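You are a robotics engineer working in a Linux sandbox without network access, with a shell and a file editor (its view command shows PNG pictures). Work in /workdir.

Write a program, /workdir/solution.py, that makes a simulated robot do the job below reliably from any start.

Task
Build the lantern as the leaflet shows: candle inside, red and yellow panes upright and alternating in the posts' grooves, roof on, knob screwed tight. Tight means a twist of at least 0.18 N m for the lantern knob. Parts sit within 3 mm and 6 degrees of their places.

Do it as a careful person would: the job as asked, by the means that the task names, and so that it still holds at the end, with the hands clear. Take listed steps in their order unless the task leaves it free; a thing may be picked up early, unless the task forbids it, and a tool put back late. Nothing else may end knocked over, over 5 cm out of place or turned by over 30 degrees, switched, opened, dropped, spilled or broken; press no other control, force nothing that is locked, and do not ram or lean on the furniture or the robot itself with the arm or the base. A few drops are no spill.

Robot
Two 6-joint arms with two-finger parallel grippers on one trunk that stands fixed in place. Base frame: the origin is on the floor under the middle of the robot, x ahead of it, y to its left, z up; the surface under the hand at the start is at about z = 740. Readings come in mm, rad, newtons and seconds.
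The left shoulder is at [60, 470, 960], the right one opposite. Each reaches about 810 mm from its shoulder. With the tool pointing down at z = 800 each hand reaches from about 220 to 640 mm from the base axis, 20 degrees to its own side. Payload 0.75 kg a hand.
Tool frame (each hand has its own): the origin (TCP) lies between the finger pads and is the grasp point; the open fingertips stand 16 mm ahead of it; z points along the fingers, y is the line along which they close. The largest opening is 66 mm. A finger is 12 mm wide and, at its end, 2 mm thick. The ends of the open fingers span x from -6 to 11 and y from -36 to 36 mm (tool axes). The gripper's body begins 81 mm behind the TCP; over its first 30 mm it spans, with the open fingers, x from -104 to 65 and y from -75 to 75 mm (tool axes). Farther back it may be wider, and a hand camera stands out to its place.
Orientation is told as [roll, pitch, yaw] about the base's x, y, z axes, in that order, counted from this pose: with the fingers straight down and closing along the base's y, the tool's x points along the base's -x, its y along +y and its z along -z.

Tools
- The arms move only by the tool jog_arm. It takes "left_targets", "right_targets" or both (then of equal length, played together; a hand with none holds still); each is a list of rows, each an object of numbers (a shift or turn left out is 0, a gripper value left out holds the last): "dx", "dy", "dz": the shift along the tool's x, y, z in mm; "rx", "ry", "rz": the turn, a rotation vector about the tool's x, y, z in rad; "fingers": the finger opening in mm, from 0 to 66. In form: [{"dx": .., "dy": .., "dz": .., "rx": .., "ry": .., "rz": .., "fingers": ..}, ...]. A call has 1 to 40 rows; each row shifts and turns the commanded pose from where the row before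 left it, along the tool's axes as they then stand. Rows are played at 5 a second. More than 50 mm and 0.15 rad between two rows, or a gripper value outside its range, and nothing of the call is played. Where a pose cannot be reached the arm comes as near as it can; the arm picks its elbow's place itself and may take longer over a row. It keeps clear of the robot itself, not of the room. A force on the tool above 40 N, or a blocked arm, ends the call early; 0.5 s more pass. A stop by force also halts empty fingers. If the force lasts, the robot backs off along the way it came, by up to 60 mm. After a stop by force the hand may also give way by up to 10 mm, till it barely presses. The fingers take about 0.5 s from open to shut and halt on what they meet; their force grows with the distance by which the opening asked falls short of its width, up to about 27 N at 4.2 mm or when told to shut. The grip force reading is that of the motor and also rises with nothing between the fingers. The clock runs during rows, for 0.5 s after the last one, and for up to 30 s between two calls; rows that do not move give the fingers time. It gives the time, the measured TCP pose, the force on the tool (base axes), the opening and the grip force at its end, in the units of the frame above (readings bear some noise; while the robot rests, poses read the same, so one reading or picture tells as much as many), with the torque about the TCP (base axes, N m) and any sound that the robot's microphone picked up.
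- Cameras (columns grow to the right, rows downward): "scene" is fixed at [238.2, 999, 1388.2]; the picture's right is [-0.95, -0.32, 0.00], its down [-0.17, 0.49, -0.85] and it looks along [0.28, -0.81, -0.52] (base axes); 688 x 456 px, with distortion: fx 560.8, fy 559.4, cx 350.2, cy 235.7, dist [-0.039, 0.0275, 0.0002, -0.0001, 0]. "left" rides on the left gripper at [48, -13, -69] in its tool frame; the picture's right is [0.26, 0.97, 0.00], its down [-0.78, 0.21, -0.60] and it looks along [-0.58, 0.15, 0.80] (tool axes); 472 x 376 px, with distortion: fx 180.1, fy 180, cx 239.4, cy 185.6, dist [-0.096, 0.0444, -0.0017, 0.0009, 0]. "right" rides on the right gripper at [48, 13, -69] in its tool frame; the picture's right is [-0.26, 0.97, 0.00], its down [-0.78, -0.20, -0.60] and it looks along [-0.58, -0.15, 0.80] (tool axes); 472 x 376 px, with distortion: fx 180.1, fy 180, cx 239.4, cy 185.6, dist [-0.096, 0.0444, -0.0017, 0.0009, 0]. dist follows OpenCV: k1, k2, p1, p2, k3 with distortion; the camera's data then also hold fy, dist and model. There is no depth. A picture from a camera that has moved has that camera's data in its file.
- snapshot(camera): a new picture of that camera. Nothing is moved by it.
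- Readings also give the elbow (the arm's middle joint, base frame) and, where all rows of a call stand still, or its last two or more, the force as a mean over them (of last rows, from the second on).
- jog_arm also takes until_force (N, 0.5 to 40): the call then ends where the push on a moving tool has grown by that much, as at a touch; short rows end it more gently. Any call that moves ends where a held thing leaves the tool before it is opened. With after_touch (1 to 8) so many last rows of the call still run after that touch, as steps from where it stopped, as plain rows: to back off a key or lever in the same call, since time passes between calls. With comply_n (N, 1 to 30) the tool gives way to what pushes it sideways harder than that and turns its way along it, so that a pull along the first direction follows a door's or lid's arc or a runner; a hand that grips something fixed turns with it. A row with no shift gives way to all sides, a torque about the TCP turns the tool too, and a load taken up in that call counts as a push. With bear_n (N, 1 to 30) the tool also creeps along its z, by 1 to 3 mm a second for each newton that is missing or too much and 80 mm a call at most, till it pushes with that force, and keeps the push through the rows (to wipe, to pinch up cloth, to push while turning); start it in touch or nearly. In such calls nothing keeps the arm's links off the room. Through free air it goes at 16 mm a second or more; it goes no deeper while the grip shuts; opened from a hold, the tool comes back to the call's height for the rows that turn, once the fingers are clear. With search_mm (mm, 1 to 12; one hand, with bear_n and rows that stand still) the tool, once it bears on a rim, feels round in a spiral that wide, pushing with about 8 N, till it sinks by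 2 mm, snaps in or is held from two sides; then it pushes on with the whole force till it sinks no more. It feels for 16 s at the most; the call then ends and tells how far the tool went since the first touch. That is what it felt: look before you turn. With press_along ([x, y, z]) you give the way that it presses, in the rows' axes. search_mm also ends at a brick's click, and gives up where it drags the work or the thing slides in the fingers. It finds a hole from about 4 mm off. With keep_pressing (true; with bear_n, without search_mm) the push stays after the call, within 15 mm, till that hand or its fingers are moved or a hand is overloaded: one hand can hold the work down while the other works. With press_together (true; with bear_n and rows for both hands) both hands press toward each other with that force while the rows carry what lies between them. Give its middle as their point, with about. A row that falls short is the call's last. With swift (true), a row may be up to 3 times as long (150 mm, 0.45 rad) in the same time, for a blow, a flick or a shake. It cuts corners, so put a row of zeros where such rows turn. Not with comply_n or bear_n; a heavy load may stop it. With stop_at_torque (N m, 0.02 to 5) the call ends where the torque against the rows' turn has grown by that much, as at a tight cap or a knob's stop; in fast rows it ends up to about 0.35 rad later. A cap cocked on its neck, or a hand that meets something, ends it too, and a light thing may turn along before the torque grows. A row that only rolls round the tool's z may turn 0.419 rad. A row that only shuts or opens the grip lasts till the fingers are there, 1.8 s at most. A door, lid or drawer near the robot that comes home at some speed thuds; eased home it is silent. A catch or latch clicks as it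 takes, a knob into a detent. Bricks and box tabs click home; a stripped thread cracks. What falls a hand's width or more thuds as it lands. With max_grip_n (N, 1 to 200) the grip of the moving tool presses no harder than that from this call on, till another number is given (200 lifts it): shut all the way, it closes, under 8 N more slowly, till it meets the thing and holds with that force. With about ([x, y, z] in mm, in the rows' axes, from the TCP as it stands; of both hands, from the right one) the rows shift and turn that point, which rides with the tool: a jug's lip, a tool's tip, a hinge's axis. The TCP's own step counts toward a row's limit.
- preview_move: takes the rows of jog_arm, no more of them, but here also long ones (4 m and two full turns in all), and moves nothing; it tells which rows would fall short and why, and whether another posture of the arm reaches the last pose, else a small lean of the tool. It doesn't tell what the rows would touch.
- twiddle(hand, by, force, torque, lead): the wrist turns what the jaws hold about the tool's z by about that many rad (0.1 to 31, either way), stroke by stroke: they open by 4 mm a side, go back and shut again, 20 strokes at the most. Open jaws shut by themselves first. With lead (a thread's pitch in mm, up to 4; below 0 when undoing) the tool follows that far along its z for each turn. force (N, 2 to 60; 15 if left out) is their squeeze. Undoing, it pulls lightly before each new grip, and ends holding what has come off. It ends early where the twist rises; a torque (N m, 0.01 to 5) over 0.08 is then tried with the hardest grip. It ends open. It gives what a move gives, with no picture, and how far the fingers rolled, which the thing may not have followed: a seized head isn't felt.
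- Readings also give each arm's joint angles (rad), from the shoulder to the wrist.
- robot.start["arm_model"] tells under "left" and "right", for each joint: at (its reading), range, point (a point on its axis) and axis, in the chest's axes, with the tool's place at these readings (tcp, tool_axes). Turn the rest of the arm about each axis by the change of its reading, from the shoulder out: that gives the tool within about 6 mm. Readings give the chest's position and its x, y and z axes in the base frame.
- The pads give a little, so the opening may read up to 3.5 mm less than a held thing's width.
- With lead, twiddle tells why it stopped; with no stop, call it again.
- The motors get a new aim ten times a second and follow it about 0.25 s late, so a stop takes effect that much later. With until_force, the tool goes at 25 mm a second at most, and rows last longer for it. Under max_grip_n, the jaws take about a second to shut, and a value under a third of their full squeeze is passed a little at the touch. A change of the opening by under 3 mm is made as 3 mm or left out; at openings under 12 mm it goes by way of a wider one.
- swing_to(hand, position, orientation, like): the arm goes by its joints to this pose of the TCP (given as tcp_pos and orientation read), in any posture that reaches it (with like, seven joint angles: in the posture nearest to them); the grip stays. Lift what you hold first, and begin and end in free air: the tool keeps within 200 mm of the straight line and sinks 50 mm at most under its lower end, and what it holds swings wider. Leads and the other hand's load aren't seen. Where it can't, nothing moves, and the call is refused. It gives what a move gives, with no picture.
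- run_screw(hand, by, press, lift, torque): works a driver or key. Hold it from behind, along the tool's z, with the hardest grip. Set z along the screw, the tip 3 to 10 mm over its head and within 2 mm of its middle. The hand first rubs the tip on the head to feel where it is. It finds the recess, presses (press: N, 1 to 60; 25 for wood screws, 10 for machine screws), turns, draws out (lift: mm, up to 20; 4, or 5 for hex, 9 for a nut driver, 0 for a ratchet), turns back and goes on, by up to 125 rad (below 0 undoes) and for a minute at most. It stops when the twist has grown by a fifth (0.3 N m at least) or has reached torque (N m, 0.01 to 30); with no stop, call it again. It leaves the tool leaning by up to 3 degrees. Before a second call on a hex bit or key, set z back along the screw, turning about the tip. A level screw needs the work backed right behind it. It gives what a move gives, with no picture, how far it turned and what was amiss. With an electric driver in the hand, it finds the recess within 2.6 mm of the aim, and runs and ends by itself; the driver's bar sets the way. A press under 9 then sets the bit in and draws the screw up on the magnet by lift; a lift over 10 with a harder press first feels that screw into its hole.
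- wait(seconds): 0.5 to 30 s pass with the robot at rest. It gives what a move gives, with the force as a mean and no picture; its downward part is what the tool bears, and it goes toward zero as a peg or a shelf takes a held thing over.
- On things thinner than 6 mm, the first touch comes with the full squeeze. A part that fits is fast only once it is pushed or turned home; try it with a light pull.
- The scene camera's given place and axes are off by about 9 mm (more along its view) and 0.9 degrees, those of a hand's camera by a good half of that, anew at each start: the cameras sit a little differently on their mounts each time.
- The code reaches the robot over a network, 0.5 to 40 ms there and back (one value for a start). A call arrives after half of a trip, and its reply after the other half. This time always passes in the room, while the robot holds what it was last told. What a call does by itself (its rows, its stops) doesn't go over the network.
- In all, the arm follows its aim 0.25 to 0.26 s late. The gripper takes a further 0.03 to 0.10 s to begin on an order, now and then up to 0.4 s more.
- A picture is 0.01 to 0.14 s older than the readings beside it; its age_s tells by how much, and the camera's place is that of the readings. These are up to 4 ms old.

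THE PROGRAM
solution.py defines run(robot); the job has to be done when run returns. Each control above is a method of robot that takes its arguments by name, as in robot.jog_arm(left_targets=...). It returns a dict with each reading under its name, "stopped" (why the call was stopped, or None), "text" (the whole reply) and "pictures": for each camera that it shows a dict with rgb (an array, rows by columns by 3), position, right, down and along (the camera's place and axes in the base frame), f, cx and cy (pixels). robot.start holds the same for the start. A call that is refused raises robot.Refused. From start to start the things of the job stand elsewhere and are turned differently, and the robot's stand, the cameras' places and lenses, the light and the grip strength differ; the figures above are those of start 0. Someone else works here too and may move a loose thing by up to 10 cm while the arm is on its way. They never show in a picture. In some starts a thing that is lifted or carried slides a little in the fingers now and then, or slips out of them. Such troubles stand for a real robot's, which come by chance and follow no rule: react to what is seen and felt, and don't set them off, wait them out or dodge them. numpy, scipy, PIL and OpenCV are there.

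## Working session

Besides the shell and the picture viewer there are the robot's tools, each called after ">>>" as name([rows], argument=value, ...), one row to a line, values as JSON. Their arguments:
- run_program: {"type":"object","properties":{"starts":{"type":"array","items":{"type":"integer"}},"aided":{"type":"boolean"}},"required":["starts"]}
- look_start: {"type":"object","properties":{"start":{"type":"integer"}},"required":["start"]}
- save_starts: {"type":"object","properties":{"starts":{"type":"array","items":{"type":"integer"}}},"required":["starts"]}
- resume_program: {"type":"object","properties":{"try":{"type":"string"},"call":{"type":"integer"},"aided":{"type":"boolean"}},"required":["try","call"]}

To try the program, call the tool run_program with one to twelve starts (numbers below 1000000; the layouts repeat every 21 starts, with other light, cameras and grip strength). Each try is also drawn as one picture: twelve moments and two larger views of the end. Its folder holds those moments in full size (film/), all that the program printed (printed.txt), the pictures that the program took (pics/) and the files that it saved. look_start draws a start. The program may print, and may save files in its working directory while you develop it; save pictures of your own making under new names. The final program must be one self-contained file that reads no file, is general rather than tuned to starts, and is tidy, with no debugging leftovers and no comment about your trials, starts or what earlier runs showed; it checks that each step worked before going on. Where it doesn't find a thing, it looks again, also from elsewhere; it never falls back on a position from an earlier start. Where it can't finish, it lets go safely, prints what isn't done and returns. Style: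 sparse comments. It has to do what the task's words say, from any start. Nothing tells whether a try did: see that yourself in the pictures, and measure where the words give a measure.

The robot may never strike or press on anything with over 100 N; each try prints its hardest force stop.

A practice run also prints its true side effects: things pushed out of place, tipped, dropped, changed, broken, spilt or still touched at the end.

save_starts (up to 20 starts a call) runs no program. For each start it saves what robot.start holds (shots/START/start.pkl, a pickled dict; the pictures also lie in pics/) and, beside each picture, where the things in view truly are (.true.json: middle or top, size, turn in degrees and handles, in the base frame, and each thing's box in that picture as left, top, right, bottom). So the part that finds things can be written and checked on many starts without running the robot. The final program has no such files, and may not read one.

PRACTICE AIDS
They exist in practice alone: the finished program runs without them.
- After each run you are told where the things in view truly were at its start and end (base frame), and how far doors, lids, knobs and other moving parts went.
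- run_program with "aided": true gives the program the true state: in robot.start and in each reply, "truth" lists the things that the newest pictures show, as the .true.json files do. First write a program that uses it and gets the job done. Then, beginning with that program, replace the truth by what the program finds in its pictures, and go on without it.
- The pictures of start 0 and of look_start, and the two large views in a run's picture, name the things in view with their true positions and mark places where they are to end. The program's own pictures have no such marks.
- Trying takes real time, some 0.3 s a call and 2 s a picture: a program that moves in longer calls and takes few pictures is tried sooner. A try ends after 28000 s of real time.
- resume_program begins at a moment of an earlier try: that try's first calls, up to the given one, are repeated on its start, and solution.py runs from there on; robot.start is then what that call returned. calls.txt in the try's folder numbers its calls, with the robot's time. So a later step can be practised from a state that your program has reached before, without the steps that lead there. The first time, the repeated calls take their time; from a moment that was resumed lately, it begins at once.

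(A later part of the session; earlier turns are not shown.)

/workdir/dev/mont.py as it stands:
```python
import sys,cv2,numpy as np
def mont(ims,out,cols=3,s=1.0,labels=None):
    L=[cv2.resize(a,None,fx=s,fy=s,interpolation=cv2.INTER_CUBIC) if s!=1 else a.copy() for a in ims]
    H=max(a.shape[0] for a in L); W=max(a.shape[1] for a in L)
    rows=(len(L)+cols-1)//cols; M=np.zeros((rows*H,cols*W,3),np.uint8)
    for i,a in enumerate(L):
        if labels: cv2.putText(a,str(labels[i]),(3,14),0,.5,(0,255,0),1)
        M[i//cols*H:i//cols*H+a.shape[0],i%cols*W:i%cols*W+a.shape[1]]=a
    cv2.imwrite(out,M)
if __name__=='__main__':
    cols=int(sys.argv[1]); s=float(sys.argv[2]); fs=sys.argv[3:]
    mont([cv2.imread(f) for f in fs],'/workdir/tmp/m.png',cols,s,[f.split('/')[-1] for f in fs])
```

```bash
cd /workdir; cat src/f_cell.py
```

```text
# ---------------------------------------------------------------- the work place

ON_TABLE = np.array([1, 1, 0, 0, 0, .007])
IN_HAND, SLIDING = np.array([[.8, .15, .8, .005, .02, .01], [5, 2, 5, 2, 5, 2]])
SEATED = np.array([.2, .2, .2, .006, .006, .015])


class Cell:
    """The robot and everything on the table."""

    def __init__(self, robot):
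        self.robot, self.belief = robot, Belief()
        self.left, self.right = self.arms = [Arm(robot, self.belief, name) for name in ('left', 'right')]
        self.overview = View(robot.start['pictures']['scene'])
        self.scene = Camera(self.belief, 'scene', None, self.overview.told, [7, 7, 12, .014, .014, .014])
        self.bodies, self.span, self.tried, self.alarms, self.mishaps = [], None, [], [], Counter()
        self.base, self.roof = self.body('base', BASE), self.body('roof', ROOF)
        self.candle, self.knob = self.body('candle', CANDLE), self.body('knob', KNOB)
        self.post_rack, self.pane_rack = self.body('post rack', POST_RACK), self.body('pane rack', PANE_RACK)
        self.posts = [self.body(f'post {k}', POST) for k in range(6)]
        self.panes = [self.body(f'pane {k}', PANES[ANY]) for k in range(6)]
        for post, (x, y) in zip(self.posts, grid((25, -25), (-55, 0, 55))):
            post.put(self.post_rack, tf((x, y, 22)), [.2, .2, 0, .005, .005, .02])
        for pane, (y, x) in zip(self.panes, grid((-32, 32), (-93, 0, 93))):
            pane.put(self.pane_rack, tf((x, y, 8), rx(.052)), [.4, .3, 0, .012, .002, .005])

    def body(self, name, shape):
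        self.bodies.append(Body(self.belief, name, shape))
        return self.bodies[-1]

    def placed(self):
        return [b for b in self.bodies if b.root().seat is not None]

    def scene_without(self, body):
        return [(b.shape, b.pose()) for b in self.placed() if body not in (b, b.root())]

    def other(self, arm):
        return self.right if arm is self.left else self.left

    def held(self, arm):
        return next((b for b in self.bodies if b.holder is arm), None)

    def bulk(self, body, frame):
        """The points of a thing and of what it bears, in a frame."""
        return np.vstack([np.zeros((0, 3))] + [apply(inv(frame) @ b.pose(), b.shape.points)
                                               for b in self.placed() if body in (b, b.root())])

    @contextmanager
    def supposing(self, places):
        """Lets things be elsewhere for a while: places maps each to its (holder, seat)."""
        before = {body: (body.holder, body.seat) for body in places}
        try:
            for body, (holder, seat) in places.items():
                body.holder, body.seat = holder, seat @ inv(body.local()) @ body.seat
            yield
        finally:
            for body, (holder, seat) in before.items():
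                body.holder, body.seat = holder, seat

    def reach(self, arm, xy):
        return norm(np.asarray(xy)[..., :2] - arm.shoulder[:2])

    def wall(self):
        """Behind the parts stand the leaflet and the stores."""
        return self.span[1, 0] + 60

    def within_bounds(self, X):
        """Which points are over the part of the table that is in use."""
        low, high = self.span + [[-50, -150], [90, 200]]
        return ((X[..., :2] > low) & (X[..., :2] < high)).all(-1)

    def over_table(self, eye, X):
        """Which points have the table behind them as seen from an eye."""
        rays = X - eye
        return self.within_bounds(X + rays * (TABLE_Z - X[..., 2:]) / np.minimum(rays[..., 2:], -1e-3))

    def brink(self, X):
        """From 0 to 1, how easily a thing that is held at these points would fall past the table's front edge."""
        return np.clip((self.span[0, 0] + 80 - X[..., 0]) / 110, 0, 1)

    def floor_gaps(self, points, ignore):
        """How far points on the table are from the things that stand on it."""
        gaps = np.full(points.shape[:-1], 500.0)
        for body in self.placed():
            if body.holder is None and body not in ignore:
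                sides = ConvexHull(apply(body.pose(), body.shape.corners)[:, :2]).equations
                gaps = np.minimum(gaps, (points @ sides[:, :2].T + sides[:, 2]).max(-1))
        return gaps

    def picture(self, camera):
        view = View(self.robot.snapshot(camera=camera.name)['pictures'][camera.name])
        view.camera, view.reading, view.T = camera, camera.arm and camera.arm.reply, camera.pose()
        return view

    def mask_hands(self, view):
        for arm in self.arms:
            if arm is view.camera.arm:
                view.hide([(FINGERS[side], arm.pose() @ tf((0, side * arm.opening / 2, 0))) for side in (1, -1)])
            else:
                view.hide_balls(arm.balls(arm.q, arm.pose(), arm.opening))

    def find_fingers(self, arm, view):
        for side, tip in arm.tips.items():
            tip.put(arm, tf((0, side * arm.opening / 2, 0)), [0, .1, 0, 0, 0, 0])
        absorb(self.belief, view, arm.camera, arm.tips.values(), [])

    def take_in(self, view, bodies=None):
        """Learns from a picture, which may be an earlier one."""
        arm = view.camera.arm
        now = arm and arm.reply
        for body in self.bodies:
            body.fit, body.points = 0.0, 0
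        if view.reading is not now:
            arm.read(view.reading)
        absorb(self.belief, view, view.camera, self.placed() if bodies is None else bodies, self.placed())
        if view.reading is not now:
            arm.read(now)
        return view

    def look(self, arm, bodies=None, fingers=False):
        view = self.picture(arm.camera)
        if fingers:
            self.find_fingers(arm, view)
        self.mask_hands(view)
        self.belief.loosen(arm.name + ' zeros', [3e-4] * 6)
        return self.take_in(view, bodies)

    def look_around(self, bodies=None):
        view = self.picture(self.scene)
        self.mask_hands(view)
        return self.take_in(view, bodies)

    def doubt(self, body, scale=1.0):
        """Allows for the thing having shifted since it was last seen."""
        root = body.root()
        if root.holder is None:
            root.loosen(ON_TABLE * scale, tf(root.middle()))
        else:
            sigma = IN_HAND * np.minimum(scale, SLIDING)
            if root in self.posts:
                # Its flat faces keep it from twisting in the fingers.
                sigma[3:] *= 1 - root.local()[:3, 2] ** 2
            root.loosen(sigma, root.holder.pose() @ tf(PINCH))

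    def showing(self, root):
        """How well, and at how many points, a thing and all that it bears fit the last picture."""
        family = [b for b in self.placed() if root in (b, b.root())]
        points = sum(b.points for b in family)
        return sum(b.fit * b.points for b in family) / max(points, 1), points

    def bears_out(self, view, body, least):
        view.T = view.camera.pose()
        outline = Outline(view, body.shape, body.pose(), self.scene_without(body))
        if len(outline) < 15:
            return False
        outline.match(view, 1.5)
        print('    bears', view.camera.name, len(outline), round(outline.fit(view, body.pose()), 2))  #dev
        return outline.fit(view, body.pose()) > least

    def sight(self, arm, *bodies, scale=1.0, without=None, aside=False):
        """Measures things in a new picture, and aside in one of the scene camera too.

        It allows for a small shift or, if that fits clearly better, for a larger one."""
        views = [self.look_around([]), self.look(arm, [])] if aside else [self.look(arm, [])]
        belief, x, P, tries = self.belief, self.belief.x, self.belief.P, []
        for wider in (scale, 5):
            belief.x, belief.P, fits = x.copy(), P.copy(), []
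            for body in bodies:
                self.doubt(body, wider)
            for view in views:
                self.take_in(view, [b for b in self.placed() if b is not without])
                fits += [(fit, min(points, 40)) for fit, points in (self.showing(b.root()) for b in bodies) if points >= 10]
            fits, weights = zip(*fits or [(1, 1)])
            worth = np.average(fits, weights=weights) - .12 * len(tries)
            tries.append((worth, belief.x, belief.P, {b: (b.fit, b.points) for b in self.bodies}))
            print('    sight', [b.name for b in bodies], wider, np.round(fits, 2)) if len(tries) > 1 or worth < .75 or aside else None  #dev
            if worth > .75:
                break
        _, belief.x, belief.P, fits = max(tries, key=first)
        for body in self.bodies:
            body.fit, body.points = fits[body]
        for body in [*(b.root() for b in bodies), *bodies]:
            fit, points = self.showing(body)
            least = .55 if body.holder is None and body in (self.candle, self.knob) else .3
            if fit < least and points >= 25 and body.root().holder is None:
                raise Lost(body)
        return views

    def watch(self, latest):
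        """Checks in the scene camera that nothing has been moved, and that the latest pane has not spread the posts."""
        x, P = self.belief.x.copy(), self.belief.P.copy()
        things = [b for b in self.bodies if b.holder is None]
        for body in things:
            self.doubt(body, 2)
        self.look_around([b for b in self.placed() if b not in self.panes])
        self.belief.x, self.belief.P = x, P
        print('    watch', ' '.join(f'{b.name[:6]}:{self.showing(b)[0]:.2f}/{self.showing(b)[1]}' for b in things), [f'{b.name}:{b.fit:.2f}/{b.points}' for b in self.bodies if b.points >= 10 and b.fit < .5])  #dev
        for body in things:
            fit, points = self.showing(body)
            if fit < .55 and points >= 25 and all(norm(body.middle() - place) > 12 for place in self.alarms):
                self.alarms.append(body.middle())
                raise Lost(body)
        if latest in self.panes and latest.holder is self.base and any(p.fit < .35 and p.points >= 20 for p in self.posts):
            raise Lost(latest)

    def wedged(self, pane, views):
        """Whether, by all looks so far, a pane pushes one of its posts aside, as it does when it has missed the groove."""
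        x, P = self.belief.x.copy(), self.belief.P.copy()
        posts = sorted(self.posts, key=lambda post: norm(post.middle() - pane.middle()))[:2]
        for post in posts:
            post.loosen([0, 0, 0, .035, .035, .05], post.pose())
        for view in views:
            self.take_in(view, [b for b in self.placed() if b not in self.panes])
        leans = [POST_TOP * post.pose()[:2, 2] @ unit((post.middle() - pane.middle())[:2]) for post in posts if post.seen()]
        print('    lean', np.round(leans, 1))  #dev
        self.belief.x, self.belief.P = x, P
        pane.leans += sorted(leans)[-1:]
        return np.median(pane.leans or [0]) > 4.2

    def in_seat(self, body, seat):
        *aside, height = (body.local() - seat)[:3, 3]
        height *= .2 if height < 0 else .4 if body is self.knob else 1
        return norm([*aside, height]) < (2.6 if body is self.roof else 4)

    def park(self, arm):
        T = leaning((330, arm.side * 520, 1050), 0, 0)
        if norm(arm.pose()[:3, 3] - T[:3, 3]) > 40:
            self.go(arm, T, make_way=False)

    def stand_back(self):
        """Parks the empty hands; one may have to wait for the other."""
        for arm in (self.left, self.right, self.left):
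            with suppress(*SETBACKS, self.robot.Refused):
                if self.held(arm) is None:
                    self.park(arm)

    def go(self, arm, T, opening=None, level=False, make_way=True):
        load, arm.laden = self.bulk(self.held(arm), arm.pose()), self.base.holder is arm
        route, goal = Route(Space(self, arm), max(opening or 0, arm.opening), load, level), arm.joints_for(T)
        way = route.find(arm.q, goal, 40 if make_way else 300) if route.room(goal) > 0 or not make_way else None
        if way is not None:
            return self.moved(arm, arm.follow(route.pace(way), opening))
        if not make_way:
            raise Trouble(f'the {arm.name} arm finds no free way')
        if self.held(self.other(arm)) is None:
            self.park(self.other(arm))
        self.go(arm, T, opening, level, False)

    def move(self, arm, *poses, step=15, learn=.3):
        arm.laden = self.base.holder is arm
        self.moved(arm, arm.move(poses, step, learn=learn))

    def moved(self, arm, stopped):
        body = self.held(arm)
        if body and not body.grasp.hold.fits(arm.opening):
            raise Lost(body)
        if stopped:
            raise Trouble(f'the {arm.name} arm was stopped: {stopped}')
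```

View /workdir/runs/063_start205/film.png

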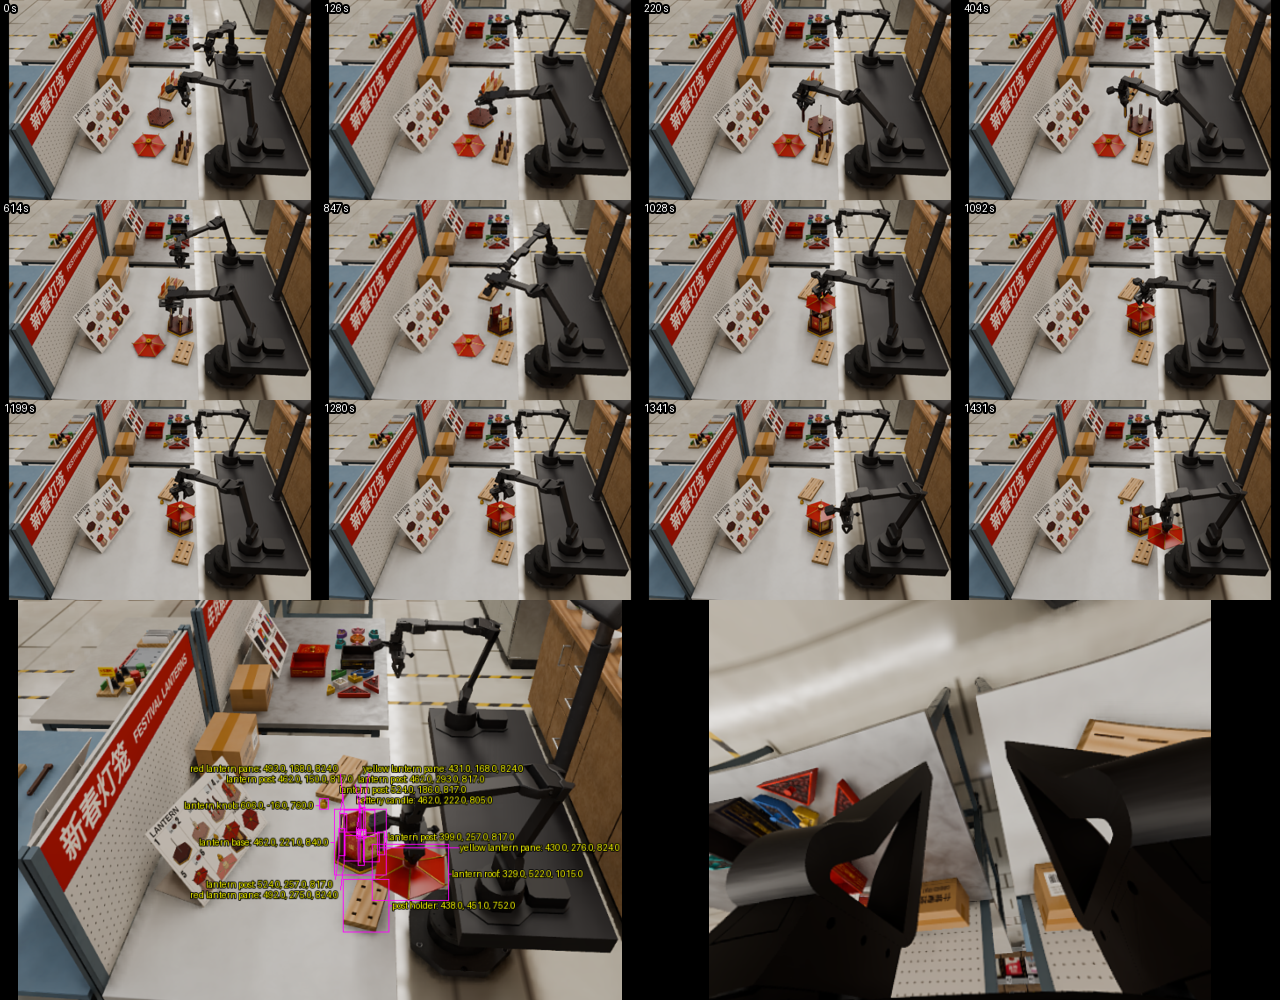

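```bash
cd /workdir; cat dev/pic.py; sed -n 555,760p runs/063_start205/calls.txt | awk '{printf "%s %s %s | ", $1,$2,$4}'; ls runs/063_start205/pics | wc -l; python3 dev/pic.py 063_start205 1090 1200
```

```text
import sys,glob,os
run=sys.argv[1]
snaps=[l.split() for l in open(f'/workdir/runs/{run}/calls.txt') if 'snapshot' in l]
pics=sorted(p for p in glob.glob(f'/workdir/runs/{run}/pics/*.png') if not os.path.basename(p).startswith('000'))
pics.sort(key=lambda p:int(os.path.basename(p).split('_')[0]))
assert len(snaps)==len(pics),(len(snaps),len(pics))
a=[float(x) for x in sys.argv[2:]]
for s,p in zip(snaps,pics):
    if any(lo<=float(s[1])<=hi for lo,hi in zip(a[::2],a[1::2])): print(s[0],s[1],os.path.basename(p)[:-4],end='; ')
555 1082.8 jog_arm | 556 1085.5 jog_arm | 557 1087.1 jog_arm | 558 1088.4 jog_arm | 559 1089.8 jog_arm | 560 1091.3 jog_arm | 561 1091.3 snapshot | 562 1091.7 snapshot | 563 1101.5 jog_arm | 564 1102.7 jog_arm | 565 1102.7 snapshot | 566 1104.2 jog_arm | 567 1104.2 snapshot | 568 1105.9 jog_arm | 569 1106.7 jog_arm | 570 1108.0 jog_arm | 571 1109.8 jog_arm | 572 1115.2 jog_arm | 573 1115.3 snapshot | 574 1120.8 jog_arm | 575 1120.9 snapshot | 576 1122.3 jog_arm | 577 1122.4 snapshot | 578 1124.2 jog_arm | 579 1124.9 jog_arm | 580 1126.2 jog_arm | 581 1127.8 jog_arm | 582 1129.7 jog_arm | 583 1133.6 jog_arm | 584 1133.6 snapshot | 585 1135.5 jog_arm | 586 1135.5 snapshot | 587 1137.8 jog_arm | 588 1139.8 jog_arm | 589 1141.9 jog_arm | 590 1144.1 jog_arm | 591 1145.6 jog_arm | 592 1146.4 jog_arm | 593 1146.4 snapshot | 594 1146.5 snapshot | 595 1148.6 jog_arm | 596 1150.5 jog_arm | 597 1152.7 jog_arm | 598 1155.0 jog_arm | 599 1155.7 swing_to | 600 1157.1 jog_arm | 601 1158.6 jog_arm | 602 1158.6 snapshot | 603 1159.1 snapshot | 604 1167.2 jog_arm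 | 605 1168.6 jog_arm | 606 1170.6 jog_arm | 607 1171.7 jog_arm | 608 1171.8 snapshot | 609 1174.4 jog_arm | 610 1175.7 jog_arm | 611 1177.2 wait | 612 1178.6 jog_arm | 613 1180.3 jog_arm | 614 1180.4 snapshot | 615 1187.0 jog_arm | 616 1188.2 jog_arm | 617 1190.1 jog_arm | 618 1191.2 jog_arm | 619 1191.3 snapshot | 620 1193.4 jog_arm | 621 1194.7 jog_arm | 622 1196.2 wait | 623 1197.6 jog_arm | 624 1199.3 jog_arm | 625 1199.4 snapshot | 626 1206.0 jog_arm | 627 1207.2 jog_arm | 628 1209.1 jog_arm | 629 1210.2 jog_arm | 630 1210.3 snapshot | 631 1212.3 jog_arm | 632 1213.1 jog_arm | 633 1213.8 jog_arm | 634 1214.6 jog_arm | 635 1215.9 jog_arm | 636 1217.4 wait | 637 1218.8 jog_arm | 638 1220.5 jog_arm | 639 1220.5 snapshot | 640 1227.0 jog_arm | 641 1228.2 jog_arm | 642 1230.1 jog_arm | 643 1231.3 jog_arm | 644 1231.3 snapshot | 645 1233.3 jog_arm | 646 1234.0 jog_arm | 647 1234.8 jog_arm | 648 1235.5 jog_arm | 649 1236.9 jog_arm | 650 1238.4 wait | 651 1239.7 jog_arm | 652 1241.5 jog_arm | 653 1241.5 snapshot | 654 1248.0 jog_arm | 655 1249.1 jog_arm | 656 1251.0 jog_arm | 657 1252.2 jog_arm | 658 1252.2 snapshot | 659 1254.3 jog_arm | 660 1255.7 jog_arm | 661 1257.2 wait | 662 1258.5 jog_arm | 663 1260.3 jog_arm | 664 1260.3 snapshot | 665 1267.0 jog_arm | 666 1268.2 jog_arm | 667 1270.1 jog_arm | 668 1271.2 jog_arm | 669 1271.3 snapshot | 670 1273.3 jog_arm | 671 1274.1 jog_arm | 672 1275.4 jog_arm | 673 1277.0 wait | 674 1278.1 jog_arm | 675 1279.8 jog_arm | 676 1279.9 snapshot | 677 1281.3 jog_arm | 678 1282.0 jog_arm | 679 1283.2 jog_arm | 680 1283.2 snapshot | 681 1285.7 jog_arm | 682 1287.0 jog_arm | 683 1288.5 wait | 684 1289.7 jog_arm | 685 1291.4 jog_arm | 686 1291.5 snapshot | 687 1292.8 jog_arm | 688 1293.6 jog_arm | 689 1294.7 jog_arm | 690 1294.8 snapshot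 | 691 1297.0 jog_arm | 692 1297.8 jog_arm | 693 1298.5 jog_arm | 694 1299.8 jog_arm | 695 1301.4 wait | 696 1302.7 jog_arm | 697 1304.4 jog_arm | 698 1304.5 snapshot | 699 1311.4 jog_arm | 700 1312.5 jog_arm | 701 1314.4 jog_arm | 702 1315.7 jog_arm | 703 1315.7 snapshot | 704 1317.6 wait | 705 1319.7 jog_arm | 706 1319.7 snapshot | 707 1323.8 jog_arm | 708 1323.9 snapshot | 709 1327.4 jog_arm | 710 1327.5 snapshot | 711 1331.4 jog_arm | 712 1331.5 snapshot | 713 1335.5 jog_arm | 714 1335.6 snapshot | 715 1341.2 jog_arm | 716 1341.3 snapshot | 717 1347.3 jog_arm | 718 1348.5 jog_arm | 719 1350.4 jog_arm | 720 1351.5 jog_arm | 721 1351.6 snapshot | 722 1353.7 jog_arm | 723 1354.5 jog_arm | 724 1355.2 jog_arm | 725 1356.5 jog_arm | 726 1358.1 wait | 727 1359.2 jog_arm | 728 1360.9 jog_arm | 729 1361.0 snapshot | 730 1362.4 jog_arm | 731 1363.1 jog_arm | 732 1364.3 jog_arm | 733 1364.3 snapshot | 734 1366.8 jog_arm | 735 1368.1 jog_arm | 736 1369.7 wait | 737 1371.0 jog_arm | 738 1372.7 jog_arm | 739 1372.8 snapshot | 740 1379.4 jog_arm | 741 1380.6 jog_arm | 742 1382.5 jog_arm | 743 1383.7 jog_arm | 744 1383.7 snapshot | 745 1385.6 wait | 746 1387.7 jog_arm | 747 1387.7 snapshot | 748 1392.7 jog_arm | 749 1392.7 snapshot | 750 1400.6 jog_arm | 751 1400.6 snapshot | 752 1406.4 jog_arm | 753 1406.4 snapshot | 754 1412.5 jog_arm | 755 1413.6 jog_arm | 756 1415.5 jog_arm | 757 1416.7 jog_arm | 758 1416.7 snapshot | 759 1418.8 jog_arm | 760 1419.5 jog_arm | 440
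561 1091.3 596_left; 562 1091.7 597_scene; 565 1102.7 600_right; 567 1104.2 602_right; 573 1115.3 608_right; 575 1120.9 610_left; 577 1122.4 612_left; 584 1133.6 619_left; 586 1135.5 621_left; 593 1146.4 628_scene; 594 1146.5 629_left; 602 1158.6 637_left; 603 1159.1 638_scene; 608 1171.8 643_left; 614 1180.4 649_scene; 619 1191.3 654_left; 625 1199.4 660_scene; 
```

```bash
cd /workdir/runs/063_start205/pics; python3 /workdir/dev/mont.py 3 1.0 610_left.png 612_left.png 619_left.png 621_left.png 629_left.png 637_left.png 643_left.png 654_left.png 608_right.png; cp /workdir/tmp/m.png /workdir/tmp/m1.png;  python3 /workdir/dev/mont.py 2 1.0 597_scene.png 628_scene.png 638_scene.png 649_scene.png
```

```text
(no output)
```

View /workdir/tmp/m1.png

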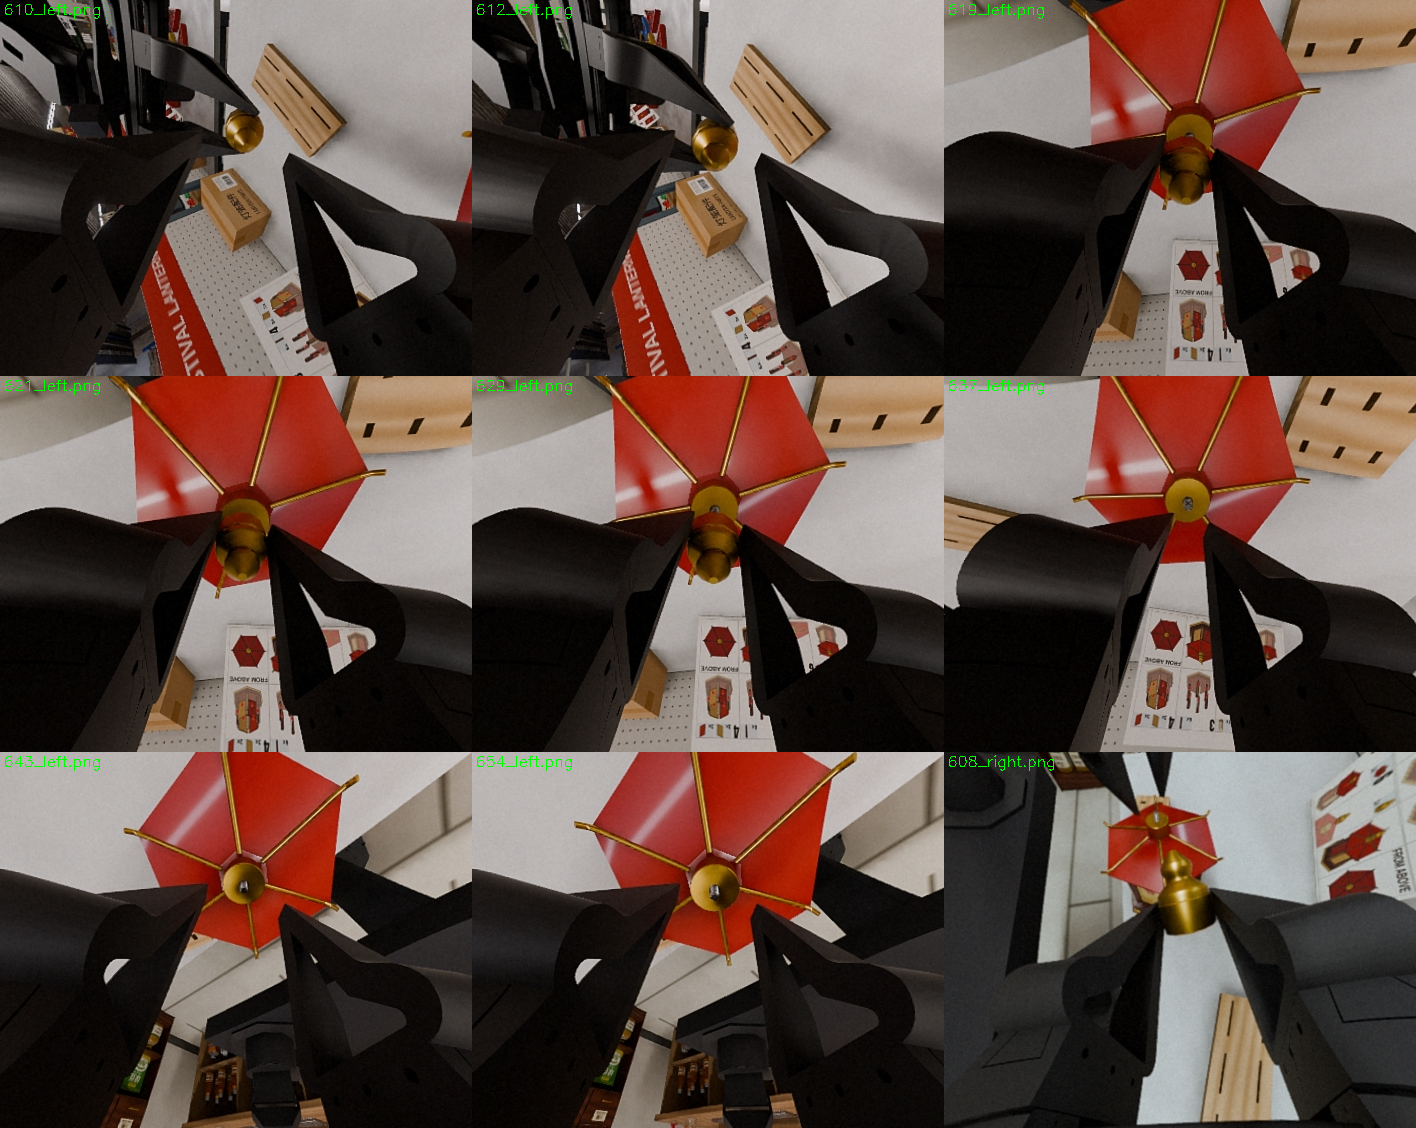

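View /workdir/tmp/m.png

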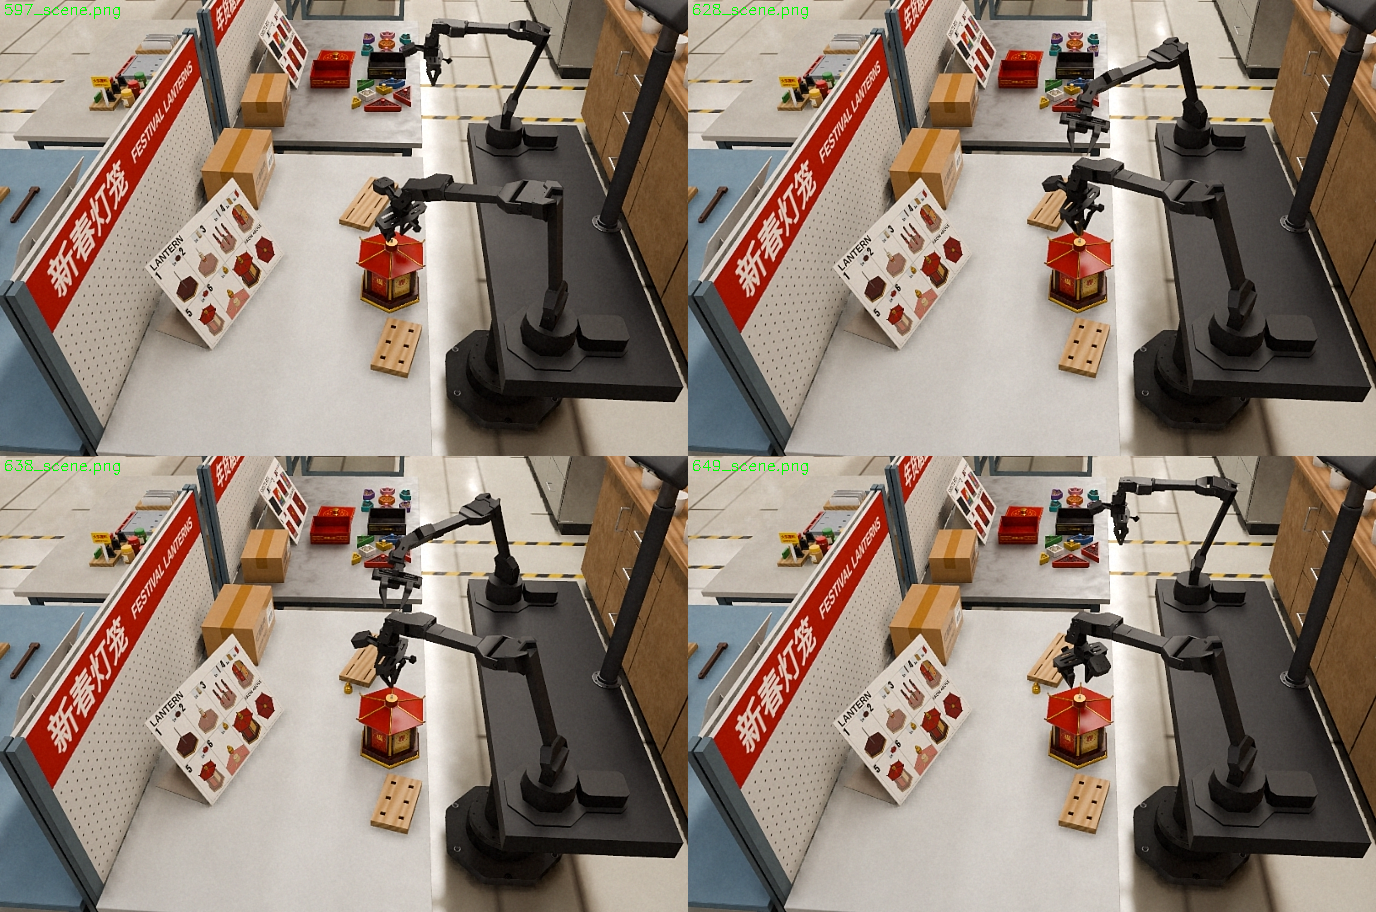

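```bash
cd /workdir; cat src/f_finds.py
```

```text
# ---------------------------------------------------------------- finding what has fallen

VOXEL = 5.0
PROBES = grid((-1, 0, 1), (-1, 0, 1), np.linspace(-1, 1, 7))
# The characters on the panes, row by row from the top.
PRINTS = {
    RED: '4442122222124 3475368888995 2466335544553 6888746556752 3335535201552 0024214555652 2366423444552 '
         '5787665454574 6765354243374 2344145465574 1255254354474 3366367777784 4454354322354',
    YELLOW: '3344433863345 3268767866788 3235435743455 3226556544455 2355346433345 2475664335765 2101663224751 '
            '2246863444686 3596652222666 3330574444741 3321673333851 4322796777962 4333542222542'}
# A pane that lies flat mirrors the lamps and looks pale.
TINTS = {RED: [(1, .48, .42)], YELLOW: [(1.1, .97, .76), (1, .6, .5)], WOOD: [WOOD]}


def hints(view, colour, scene, X):
    """For points in the room: 1 if the picture shows the colour there, -1 if it does not, 0 if it cannot tell."""
    depth, due = view.render(scene)
    like, akin = (np.max([likeness(image, tint) for tint in TINTS[colour]], 0) for image in (view.img, due))
    if colour == WOOD:
        like = np.maximum(like * (view.img.max(-1) < .8), np.clip((.5 - view.img.max(-1)) / .12, 0, 1))
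    like = cv2.morphologyEx(like.astype(np.float32), cv2.MORPH_CLOSE, np.ones((5, 5)))
    akin = cv2.dilate(np.nan_to_num(akin, nan=1).astype(np.float32), np.ones((5, 5))) > 0
    uv, vote = view.project(X), np.where(akin, np.minimum(2 * like - 1, 0), 2 * like - 1)
    value, front = sample(np.dstack([vote, cv2.erode(depth, np.ones((5, 5)))]), uv).T
    return value * view.sees(uv) * (apply(inv(view.T), X)[:, 2] < front + 8)


def carve(views, shape, scene, centre, size, allowed):
    """The (score, pose) at which a slender shape, leaning any way, best fills the space that shows its colour."""
    axes = [np.arange(a - size, a + size, VOXEL) for a in centre[:2]] + [TABLE_Z + np.arange(-VOXEL, 170, VOXEL) + 2]
    X = grid(*axes)
    votes = np.array([hints(view, shape.solids[0].colour, scene, X) for view in views])
    value = np.where((X[:, 2] > TABLE_Z) & allowed(X), votes.sum(0) / (np.abs(votes).sum(0) + 1), -1)
    volume, half = value.reshape([len(a) for a in axes]), shape.corners.max(0) - shape.middle
    inner, outer = PROBES * np.maximum(half - 4, 0), PROBES[np.abs(PROBES).max(1) == 1] * (half + 12)
    rng, seeds = np.random.default_rng(0), X[value > .3]
    if not len(seeds):
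        return 0.0, None

    def filled(points):
        cells = (np.einsum('nij,kj->ink', R.as_matrix(), points) + (P - X[0]).T[..., None]) / VOXEL
        return map_coordinates(volume, cells, order=1, cval=-1).mean(1)

    P, R = rng.choice(seeds, 30000), Rotation.random(30000, rng)
    for spread in 14 * .72 ** np.arange(10):
        score = filled(inner) - np.maximum(filled(outer) + .4, 0) - (P[:, 2] - TABLE_Z) / 1000
        best = np.argsort(-score)[:100].repeat(30)
        found = score[best[0]], tf(P[best[0]], R[best[0]].as_matrix()) @ tf(-shape.middle)
        noise = rng.normal(0, spread, (len(best), 6)) * rng.random((len(best), 1))
        P, R = P[best] + noise[:, :3], Rotation.from_rotvec(noise[:, 3:] / 40) * R[best]
    return found


def end_over_end(shape):
    return tf(shape.middle) @ turn(ry(np.pi)) @ tf(-shape.middle)


def uprightness(views, pane):
    """Above 0 if the print on a pane stands the right way up."""
    colour, T, total = pane.shape.solids[0].colour, pane.pose(), 0.0
    due = cv2.resize(np.array([list(row) for row in PRINTS[colour].split()], np.float32), (26, 26))
    for view in views:
        ray = apply(inv(T), view.T[:3, 3]) - pane.shape.middle
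        side = -np.sign(ray[1])
        X = grid(np.linspace(14, -14, 32), (-1.5 * side,), side * np.linspace(-14, 14, 32))[:, ::-1] + pane.shape.middle
        uv = view.project(apply(T, X))
        if view.sees(uv).all():
            green = sample(view.img, uv)[:, 1].reshape(32, 32) * (1 if colour == RED else -1)
            ink = green - cv2.GaussianBlur(green, (0, 0), 2.5)
            match = [cv2.matchTemplate(ink, d, cv2.TM_CCOEFF_NORMED).max() for d in (due, cv2.flip(due, -1))]
            total += (match[0] - match[1]) * (ray[1] / (ray @ ray)) ** 2
            print('    print', np.round(match, 2), round(abs(ray[1]) / (ray @ ray) * view.f[0], 2))  #dev
    return total


def gold_faces(views, post):
    """How gold each of a post's six faces looks, less a half; 0 for those that are not seen."""
    T, total, weights = post.pose(), np.zeros(6), np.zeros(6)
    for view in views:
        eye = view.T[:3, 3]
        for k, face in enumerate(T @ turns(6)):
            X = apply(face, grid((9,), (0,), np.arange(14, 100, 6)))
            uv = view.project(X)
            weight = np.maximum(unit(eye - X) @ face[:3, 0] - .3, 0) * view.sees(uv) * np.minimum(view.f[0] / norm(eye - X), 1)
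            total[k] += weight @ (likeness(sample(view.img, uv), GOLD) - .5)
            weights[k] += weight.sum()
    return total / (weights + 2)


class Rescue(Lookout):
    def pin_fallen(self, views, body, T):
        """Fits a fallen part's edges, each way round in which it may lie, and keeps the best."""
        belief, x, P, tries = self.belief, self.belief.x, self.belief.P, []
        rolls = turns(12)[:6] if body in self.posts else turns(1)
        ends = [np.eye(4), end_over_end(body.shape)] if body in self.posts else [np.eye(4)]
        for pose in [T @ end @ roll for end in ends for roll in rolls]:
            belief.x, belief.P, fits = x.copy(), P.copy(), []
            body.put(None, pose)
            body.loosen([3, 3, 5, .05, .05, .1], pose @ tf(body.shape.middle))
            for view in views:
                self.take_in(view, [body])
                fits.append((body.fit, body.points + 1e-6))
            tries.append((np.average(np.array(fits)[:, 0], weights=np.array(fits)[:, 1]), belief.x, belief.P, pose))
        print('    pinned', body.name, np.round([t[0] for t in tries], 2))  #dev
        fit, belief.x, belief.P, body.seat = max(tries, key=first)
        body.seat = lift(max(TABLE_Z - apply(body.pose(), body.shape.corners)[:, 2].min(), 0)) @ body.seat
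        return fit > .5

    def find_fallen(self, body):
        """Looks for a post or a pane below where it slipped, then farther and farther around."""
        drop, shunned, self.tried = np.r_[body.middle()[:2], TABLE_Z], [(0, 0, 0)], []
        self.stand_back()
        views = [self.look_around([])]

        def allowed(X):
            return self.within_bounds(X) & (cdist(X, shunned).min(1) > 30)

        def shows(centre, size):
            score, T = carve(views, body.shape, self.scene_without(body), centre, size, allowed)
            print('    carve', body.name, round(score, 2), T is not None and apply(T, body.shape.middle).round())  #dev
            if score > .15:
                body.put(None, T)
            return score > .15

        for shift, size in [((0, 0), 120), ((0, 0), 180), ((0, 0), 240), *product(ring(190, 6), [160])]:
            place = drop + [*shift, 0]
            views += [self.glance(place, body) for _ in range(2 if len(views) > 1 else 3)]
            if shows(place, size):
                close = [self.glance(body.middle(), body, close=True) for _ in range(3)]
                views += close
                if shows(body.middle(), 110) and self.pin_fallen(close, body, body.pose()):
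                    if body in self.panes and uprightness(close, body) < 0:
                        body.put(None, body.pose() @ end_over_end(body.shape), SEATED * 3)
                    body.missing = False
                    return
                shunned.append(body.middle())
        body.put(None, tf(drop))
        raise Trouble(f'the {body.name} cannot be found')
```

```bash
cd /workdir; sed -n 130,313p src/f_find.py
```

```text
        scene, found = self.scene_without(body), [(0.0, None, body.shape)]
        for view in views:
            self.take_in(view, [])
        allowed = np.minimum(*(norm(MAP - arm.shoulder[:2]) for arm in self.arms)) < 830
        allowed &= self.floor_gaps(MAP, [body]) > 0
        if self.span is not None:
            allowed &= self.within_bounds(MAP)
        for place in shunned:
            allowed &= norm(MAP - place[:2]) > 25
        if near is not None:
            allowed &= norm(MAP - near[:2]) < radius
        usual = CANDLE if body is self.candle else body.shape
        for shape, colour, rests in [(usual, *sign) for sign in SIGNS[usual]] + AFTER_A_FALL.get(usual, []) * body.tumbled:
            group = [(shape, np.eye(4))] + [(b.shape, b.local()) for b in self.bodies if b.holder is body]
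            for strength, poses in guesses(views, shape, colour, rests, scene, allowed):
                X = apply(poses[0], shape.points)
                best = sorted(views, key=lambda v: -v.sees(v.project(X)).mean() * v.f[0] / norm(X[0] - v.T[:3, 3]))[:3]
                tries = sorted((align(best, group, T, scene, 5 + shape.radius / 20, .12, lean) for T in poses), key=first)
                for _, T in tries[-3 if shape is KNOB else -2:]:
                    score, T = align(best, group, T, scene, 3.5, .06, lean)
                    score *= gold_share(best, T, scene) ** 3 if shape is KNOB and score > .3 else 1
                    score *= self.floor_gaps(apply(T, shape.middle)[:2], [body]) > 0
                    found.append((score * (1 if body is self.candle else min(strength / .5, 1) ** .5), T, shape))
        print('    spot', body.name, ' '.join(f'{s:.2f}@{T[:2, 3].round()}' for s, T, _ in sorted(found[1:], key=first)[::-1][:3])) if not lean else None  #dev
        score, T, body.shape = max(found, key=first)
        if body is self.base and len(group) > 1 and score:
            score, T = max((align(views[-1:], group, T @ spin, scene, 2, .02, 0) for spin in turns(6)), key=first)
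        return score, T

    def pin(self, view, body, T, shift):
        """Takes T for the place of a thing if the picture bears it out."""
        body.put(None, T)
        body.loosen([shift, shift, 0, 0, 0, .08], tf(body.middle()))
        self.take_in(view, [b for b in self.placed() if b is body or b.holder is body is not self.pane_rack])
        fit, points = self.showing(body)
        body.missing = fit < .5 or points < 12
        return not body.missing

    def foresight(self, body):
        """A function that tells how many edge points of a part an open hand would see from a pose, against known colours."""
        (x0, y0), (x1, y1) = self.span + [[-25, -150], [90, 200]]
        table = Solid(rect(x1 - x0, y1 - y0, (x0 + x1) / 2, (y0 + y1) / 2), TABLE_Z - 2, TABLE_Z - 1, (1, 1, 1))
        scene = self.scene_without(body) + [(Shape(table, Solid(rect(1e5, 1e5), 0, 1, ANY)), np.eye(4))]
        views = {arm: View(self.robot.start['pictures'][arm.name]) for arm in self.arms}
        for arm, view in views.items():
            view.T = arm.camera.mount
            view.hide([(FINGERS[side], tf((0, side * 30, 0))) for side in (1, -1)])

        def points(arm, T):
            views[arm].T = T @ arm.camera.mount
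            return len(Outline(views[arm], body.shape, body.pose(), scene))

        return points

    def glance(self, point, body=None, close=False, points=None):
        """Looks at a point from a place where nothing is in the way; each call for it takes another one."""
        options = []
        for arm in self.arms:
            poses = tf(point) @ GLANCES
            postures = arm.solve(poses)
            costs = (strain(postures) + norm(GLANCES[:, :3, 3]) / (25 if close else 100) + np.abs(postures - arm.q).max(1) / 3
                     + 3 * (self.held(arm) is not None) + np.where(poses[:, 2, 3] > TABLE_Z + (50 if close else 220), 0, np.inf))
            for place in self.tried:
                costs += 3 * (norm((poses @ arm.camera.mount)[:, :3, 3] - place) < 90)
            options += [(costs[k], arm, poses[k], postures[k]) for k in np.flatnonzero(costs < np.inf)]
        spaces, best = {arm: Space(self, arm, alone=True) for arm in self.arms}, (np.inf,)
        targets = point + grid(*[(-15, 15)] * 2, (0,))
        for cost, arm, T, q in sorted(options, key=first):
            if cost >= best[0]:
                break
            held, move = self.held(arm), T @ inv(arm.pose())
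            if spaces[arm].gaps(arm.balls(q, T, arm.opening if held else 60, self.bulk(held, arm.pose()))).min() > 16:
                scene = [(b.shape, move @ b.pose() if b.root() is held else b.pose())
                         for b in self.placed() if body not in (b, b.root())]
                eye = apply(move, arm.camera.pose()[:3, 3])
                cost += 6 * (cast(scene, eye, targets - eye)[0] < .97).mean()
                if points and cost < best[0]:
                    cost += max(60 - points(arm, T), 0) / 7
                best = min(best, (cost, arm, T), key=first)
        if best[0] == np.inf:
            return self.look_around()
        _, arm, T = best
        self.tried.append((T @ arm.camera.mount)[:3, 3])
        self.go(arm, T, None if self.held(arm) else 60, level=self.held(arm) in (self.base, self.roof))
        return self.look(arm, [b for b in self.placed() if body not in (b, b.root())])

    def confirm(self, body):
        """Looks for a part at its seat from other places. If it is there but askew, it counts as loose again."""
        holder, seat, askew, self.tried = body.holder, body.seat, [], body.seen_from
        for _ in range(5):
            view = self.glance(apply(body.pose(), body.shape.middle * 1.6), body, points=self.foresight(body))
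            wedged = body in self.panes and holder is self.base and self.wedged(body, [view])
            body.put(holder, seat, SEATED * 6 + [0, 1, 3, 0, 0, 0])
            self.doubt(body)
            self.take_in(view)
            print('    confirm', body.name, f'{body.fit:.2f}/{body.points}', self.belief[body.name][:3].round(1))  #dev
            if body.seen(.55, 20) and self.in_seat(body, seat) and not wedged:
                body.put(holder, seat, SEATED * (1 if holder is self.base else 2))
                body.missing, body.seen_from = False, []
                return True
            askew += [body.pose()] if body.seen(.75, 30) or wedged else []
            if len(askew) > 1:
                body.put(None, askew[-1], SEATED * 5)
                body.missing = False
                return True
        return False

    def find(self, body, views=()):
        """Looks for a thing on the table, from more and more places, and checks each find from close by."""
        near = None if body.seat is None else body.middle()
        places = grid((380, 520, 660), np.arange(-540, 700, 200), (TABLE_Z,))
        if near is not None:
            near[2] = TABLE_Z
            places = [near, near, *sorted(places, key=lambda place: norm(place - near))[:8]]
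        views, shunned, self.tried = list(views), [], []
        for place in [None] * 3 * bool(views) + list(places):
            if place is not None:
                views.append(self.glance(place, body))
            score, T = self.spot(views, body, shunned=shunned)
            if score > .4:
                middle = apply(T, body.shape.middle)
                body.put(None, T)
                tried, self.tried = self.tried, []
                views.append(self.glance(middle, body, close=body.tumbled and body.shape.radius < 80))
                self.tried += tried
                score, T = self.spot(views[-1:], body, middle, 50)
                if score > .45 and self.pin(views[-1], body, T, 3):
                    return
                shunned.append(middle)
        raise Trouble(f'the {body.name} cannot be found')

    def redness(self, pane, views):
        X, seen = apply(pane.pose(), grid((-22, 0, 22), (0,), (30, 50, 75, 95))), []
        others = [(p.shape, p.pose()) for p in self.panes if p is not pane]
        for view in views:
            eye, uv = view.T[:3, 3], view.project(X)
            clear = view.sees(uv) & (cast(others, eye, X - eye)[0] > 1) & (np.abs(unit(X - eye) @ pane.pose()[:3, 1]) > .3)
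            rgb = sample(view.img, uv)[clear]
            seen += list(1 - rgb[:, 1] / np.maximum(rgb[:, 0], .05))
        return np.median(seen) if len(seen) > 4 else .44

    def tell_colours(self, views):
        """The three reddest panes are the red ones."""
        for _ in range(6):
            levels = np.array([self.redness(pane, views) for pane in self.panes])
            print('    redness', levels.round(2))  #dev
            if (levels > .5).sum() == 3 or (levels < .38).sum() == 3:
                break
            views.append(self.glance(self.pane_rack.middle() + 60 * UP))
        for rank, k in enumerate(np.argsort(levels)):
            self.panes[k].shape = PANES[YELLOW if rank < 3 else RED]

    def outlooks(self):
        views = []
        for arm in self.arms:
            self.park(self.other(arm))
            for x, y, z, heading, tilt in OUTLOOKS:
                self.go(arm, leaning((x, arm.side * y, z), arm.side * heading, tilt), 36)
                views.append(self.look(arm, [], fingers=True))
        self.park(self.right)
        return views + [self.look_around([])]

    def survey(self):
        """Finds all things, and with them the errors of the arms and cameras."""
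        views, large = self.outlooks(), [self.base, self.post_rack, self.roof, self.pane_rack]
        for body in large:
            finds = sorted(((*self.spot([view], body, lean=.03), view) for view in views[:-1]), key=first)[::-1]
            if not any(self.pin(view, body, T, 30) for score, T, view in finds[:3] if score > .3):
                body.seat = None
        counts = dict.fromkeys(large, 0)
        for view in sorted(views, key=lambda view: -len(view.outlines)):
            self.take_in(view, [b for b in self.placed() if b not in self.panes])
            for body in large:
                counts[body] += body.seen(.5, 30)
        print('    counts', list(counts.values()))  #dev
        for body in large:
            if counts[body] < 2:
                body.seat = None
        for body in [*large, self.knob, self.candle]:
            if body.seat is None:
                self.find(body, views)
        self.tell_colours(views)
        X = np.vstack([apply(b.pose(), b.shape.corners) for b in self.bodies])[:, :2]
        self.span = np.array([X.min(0), X.max(0)])
```

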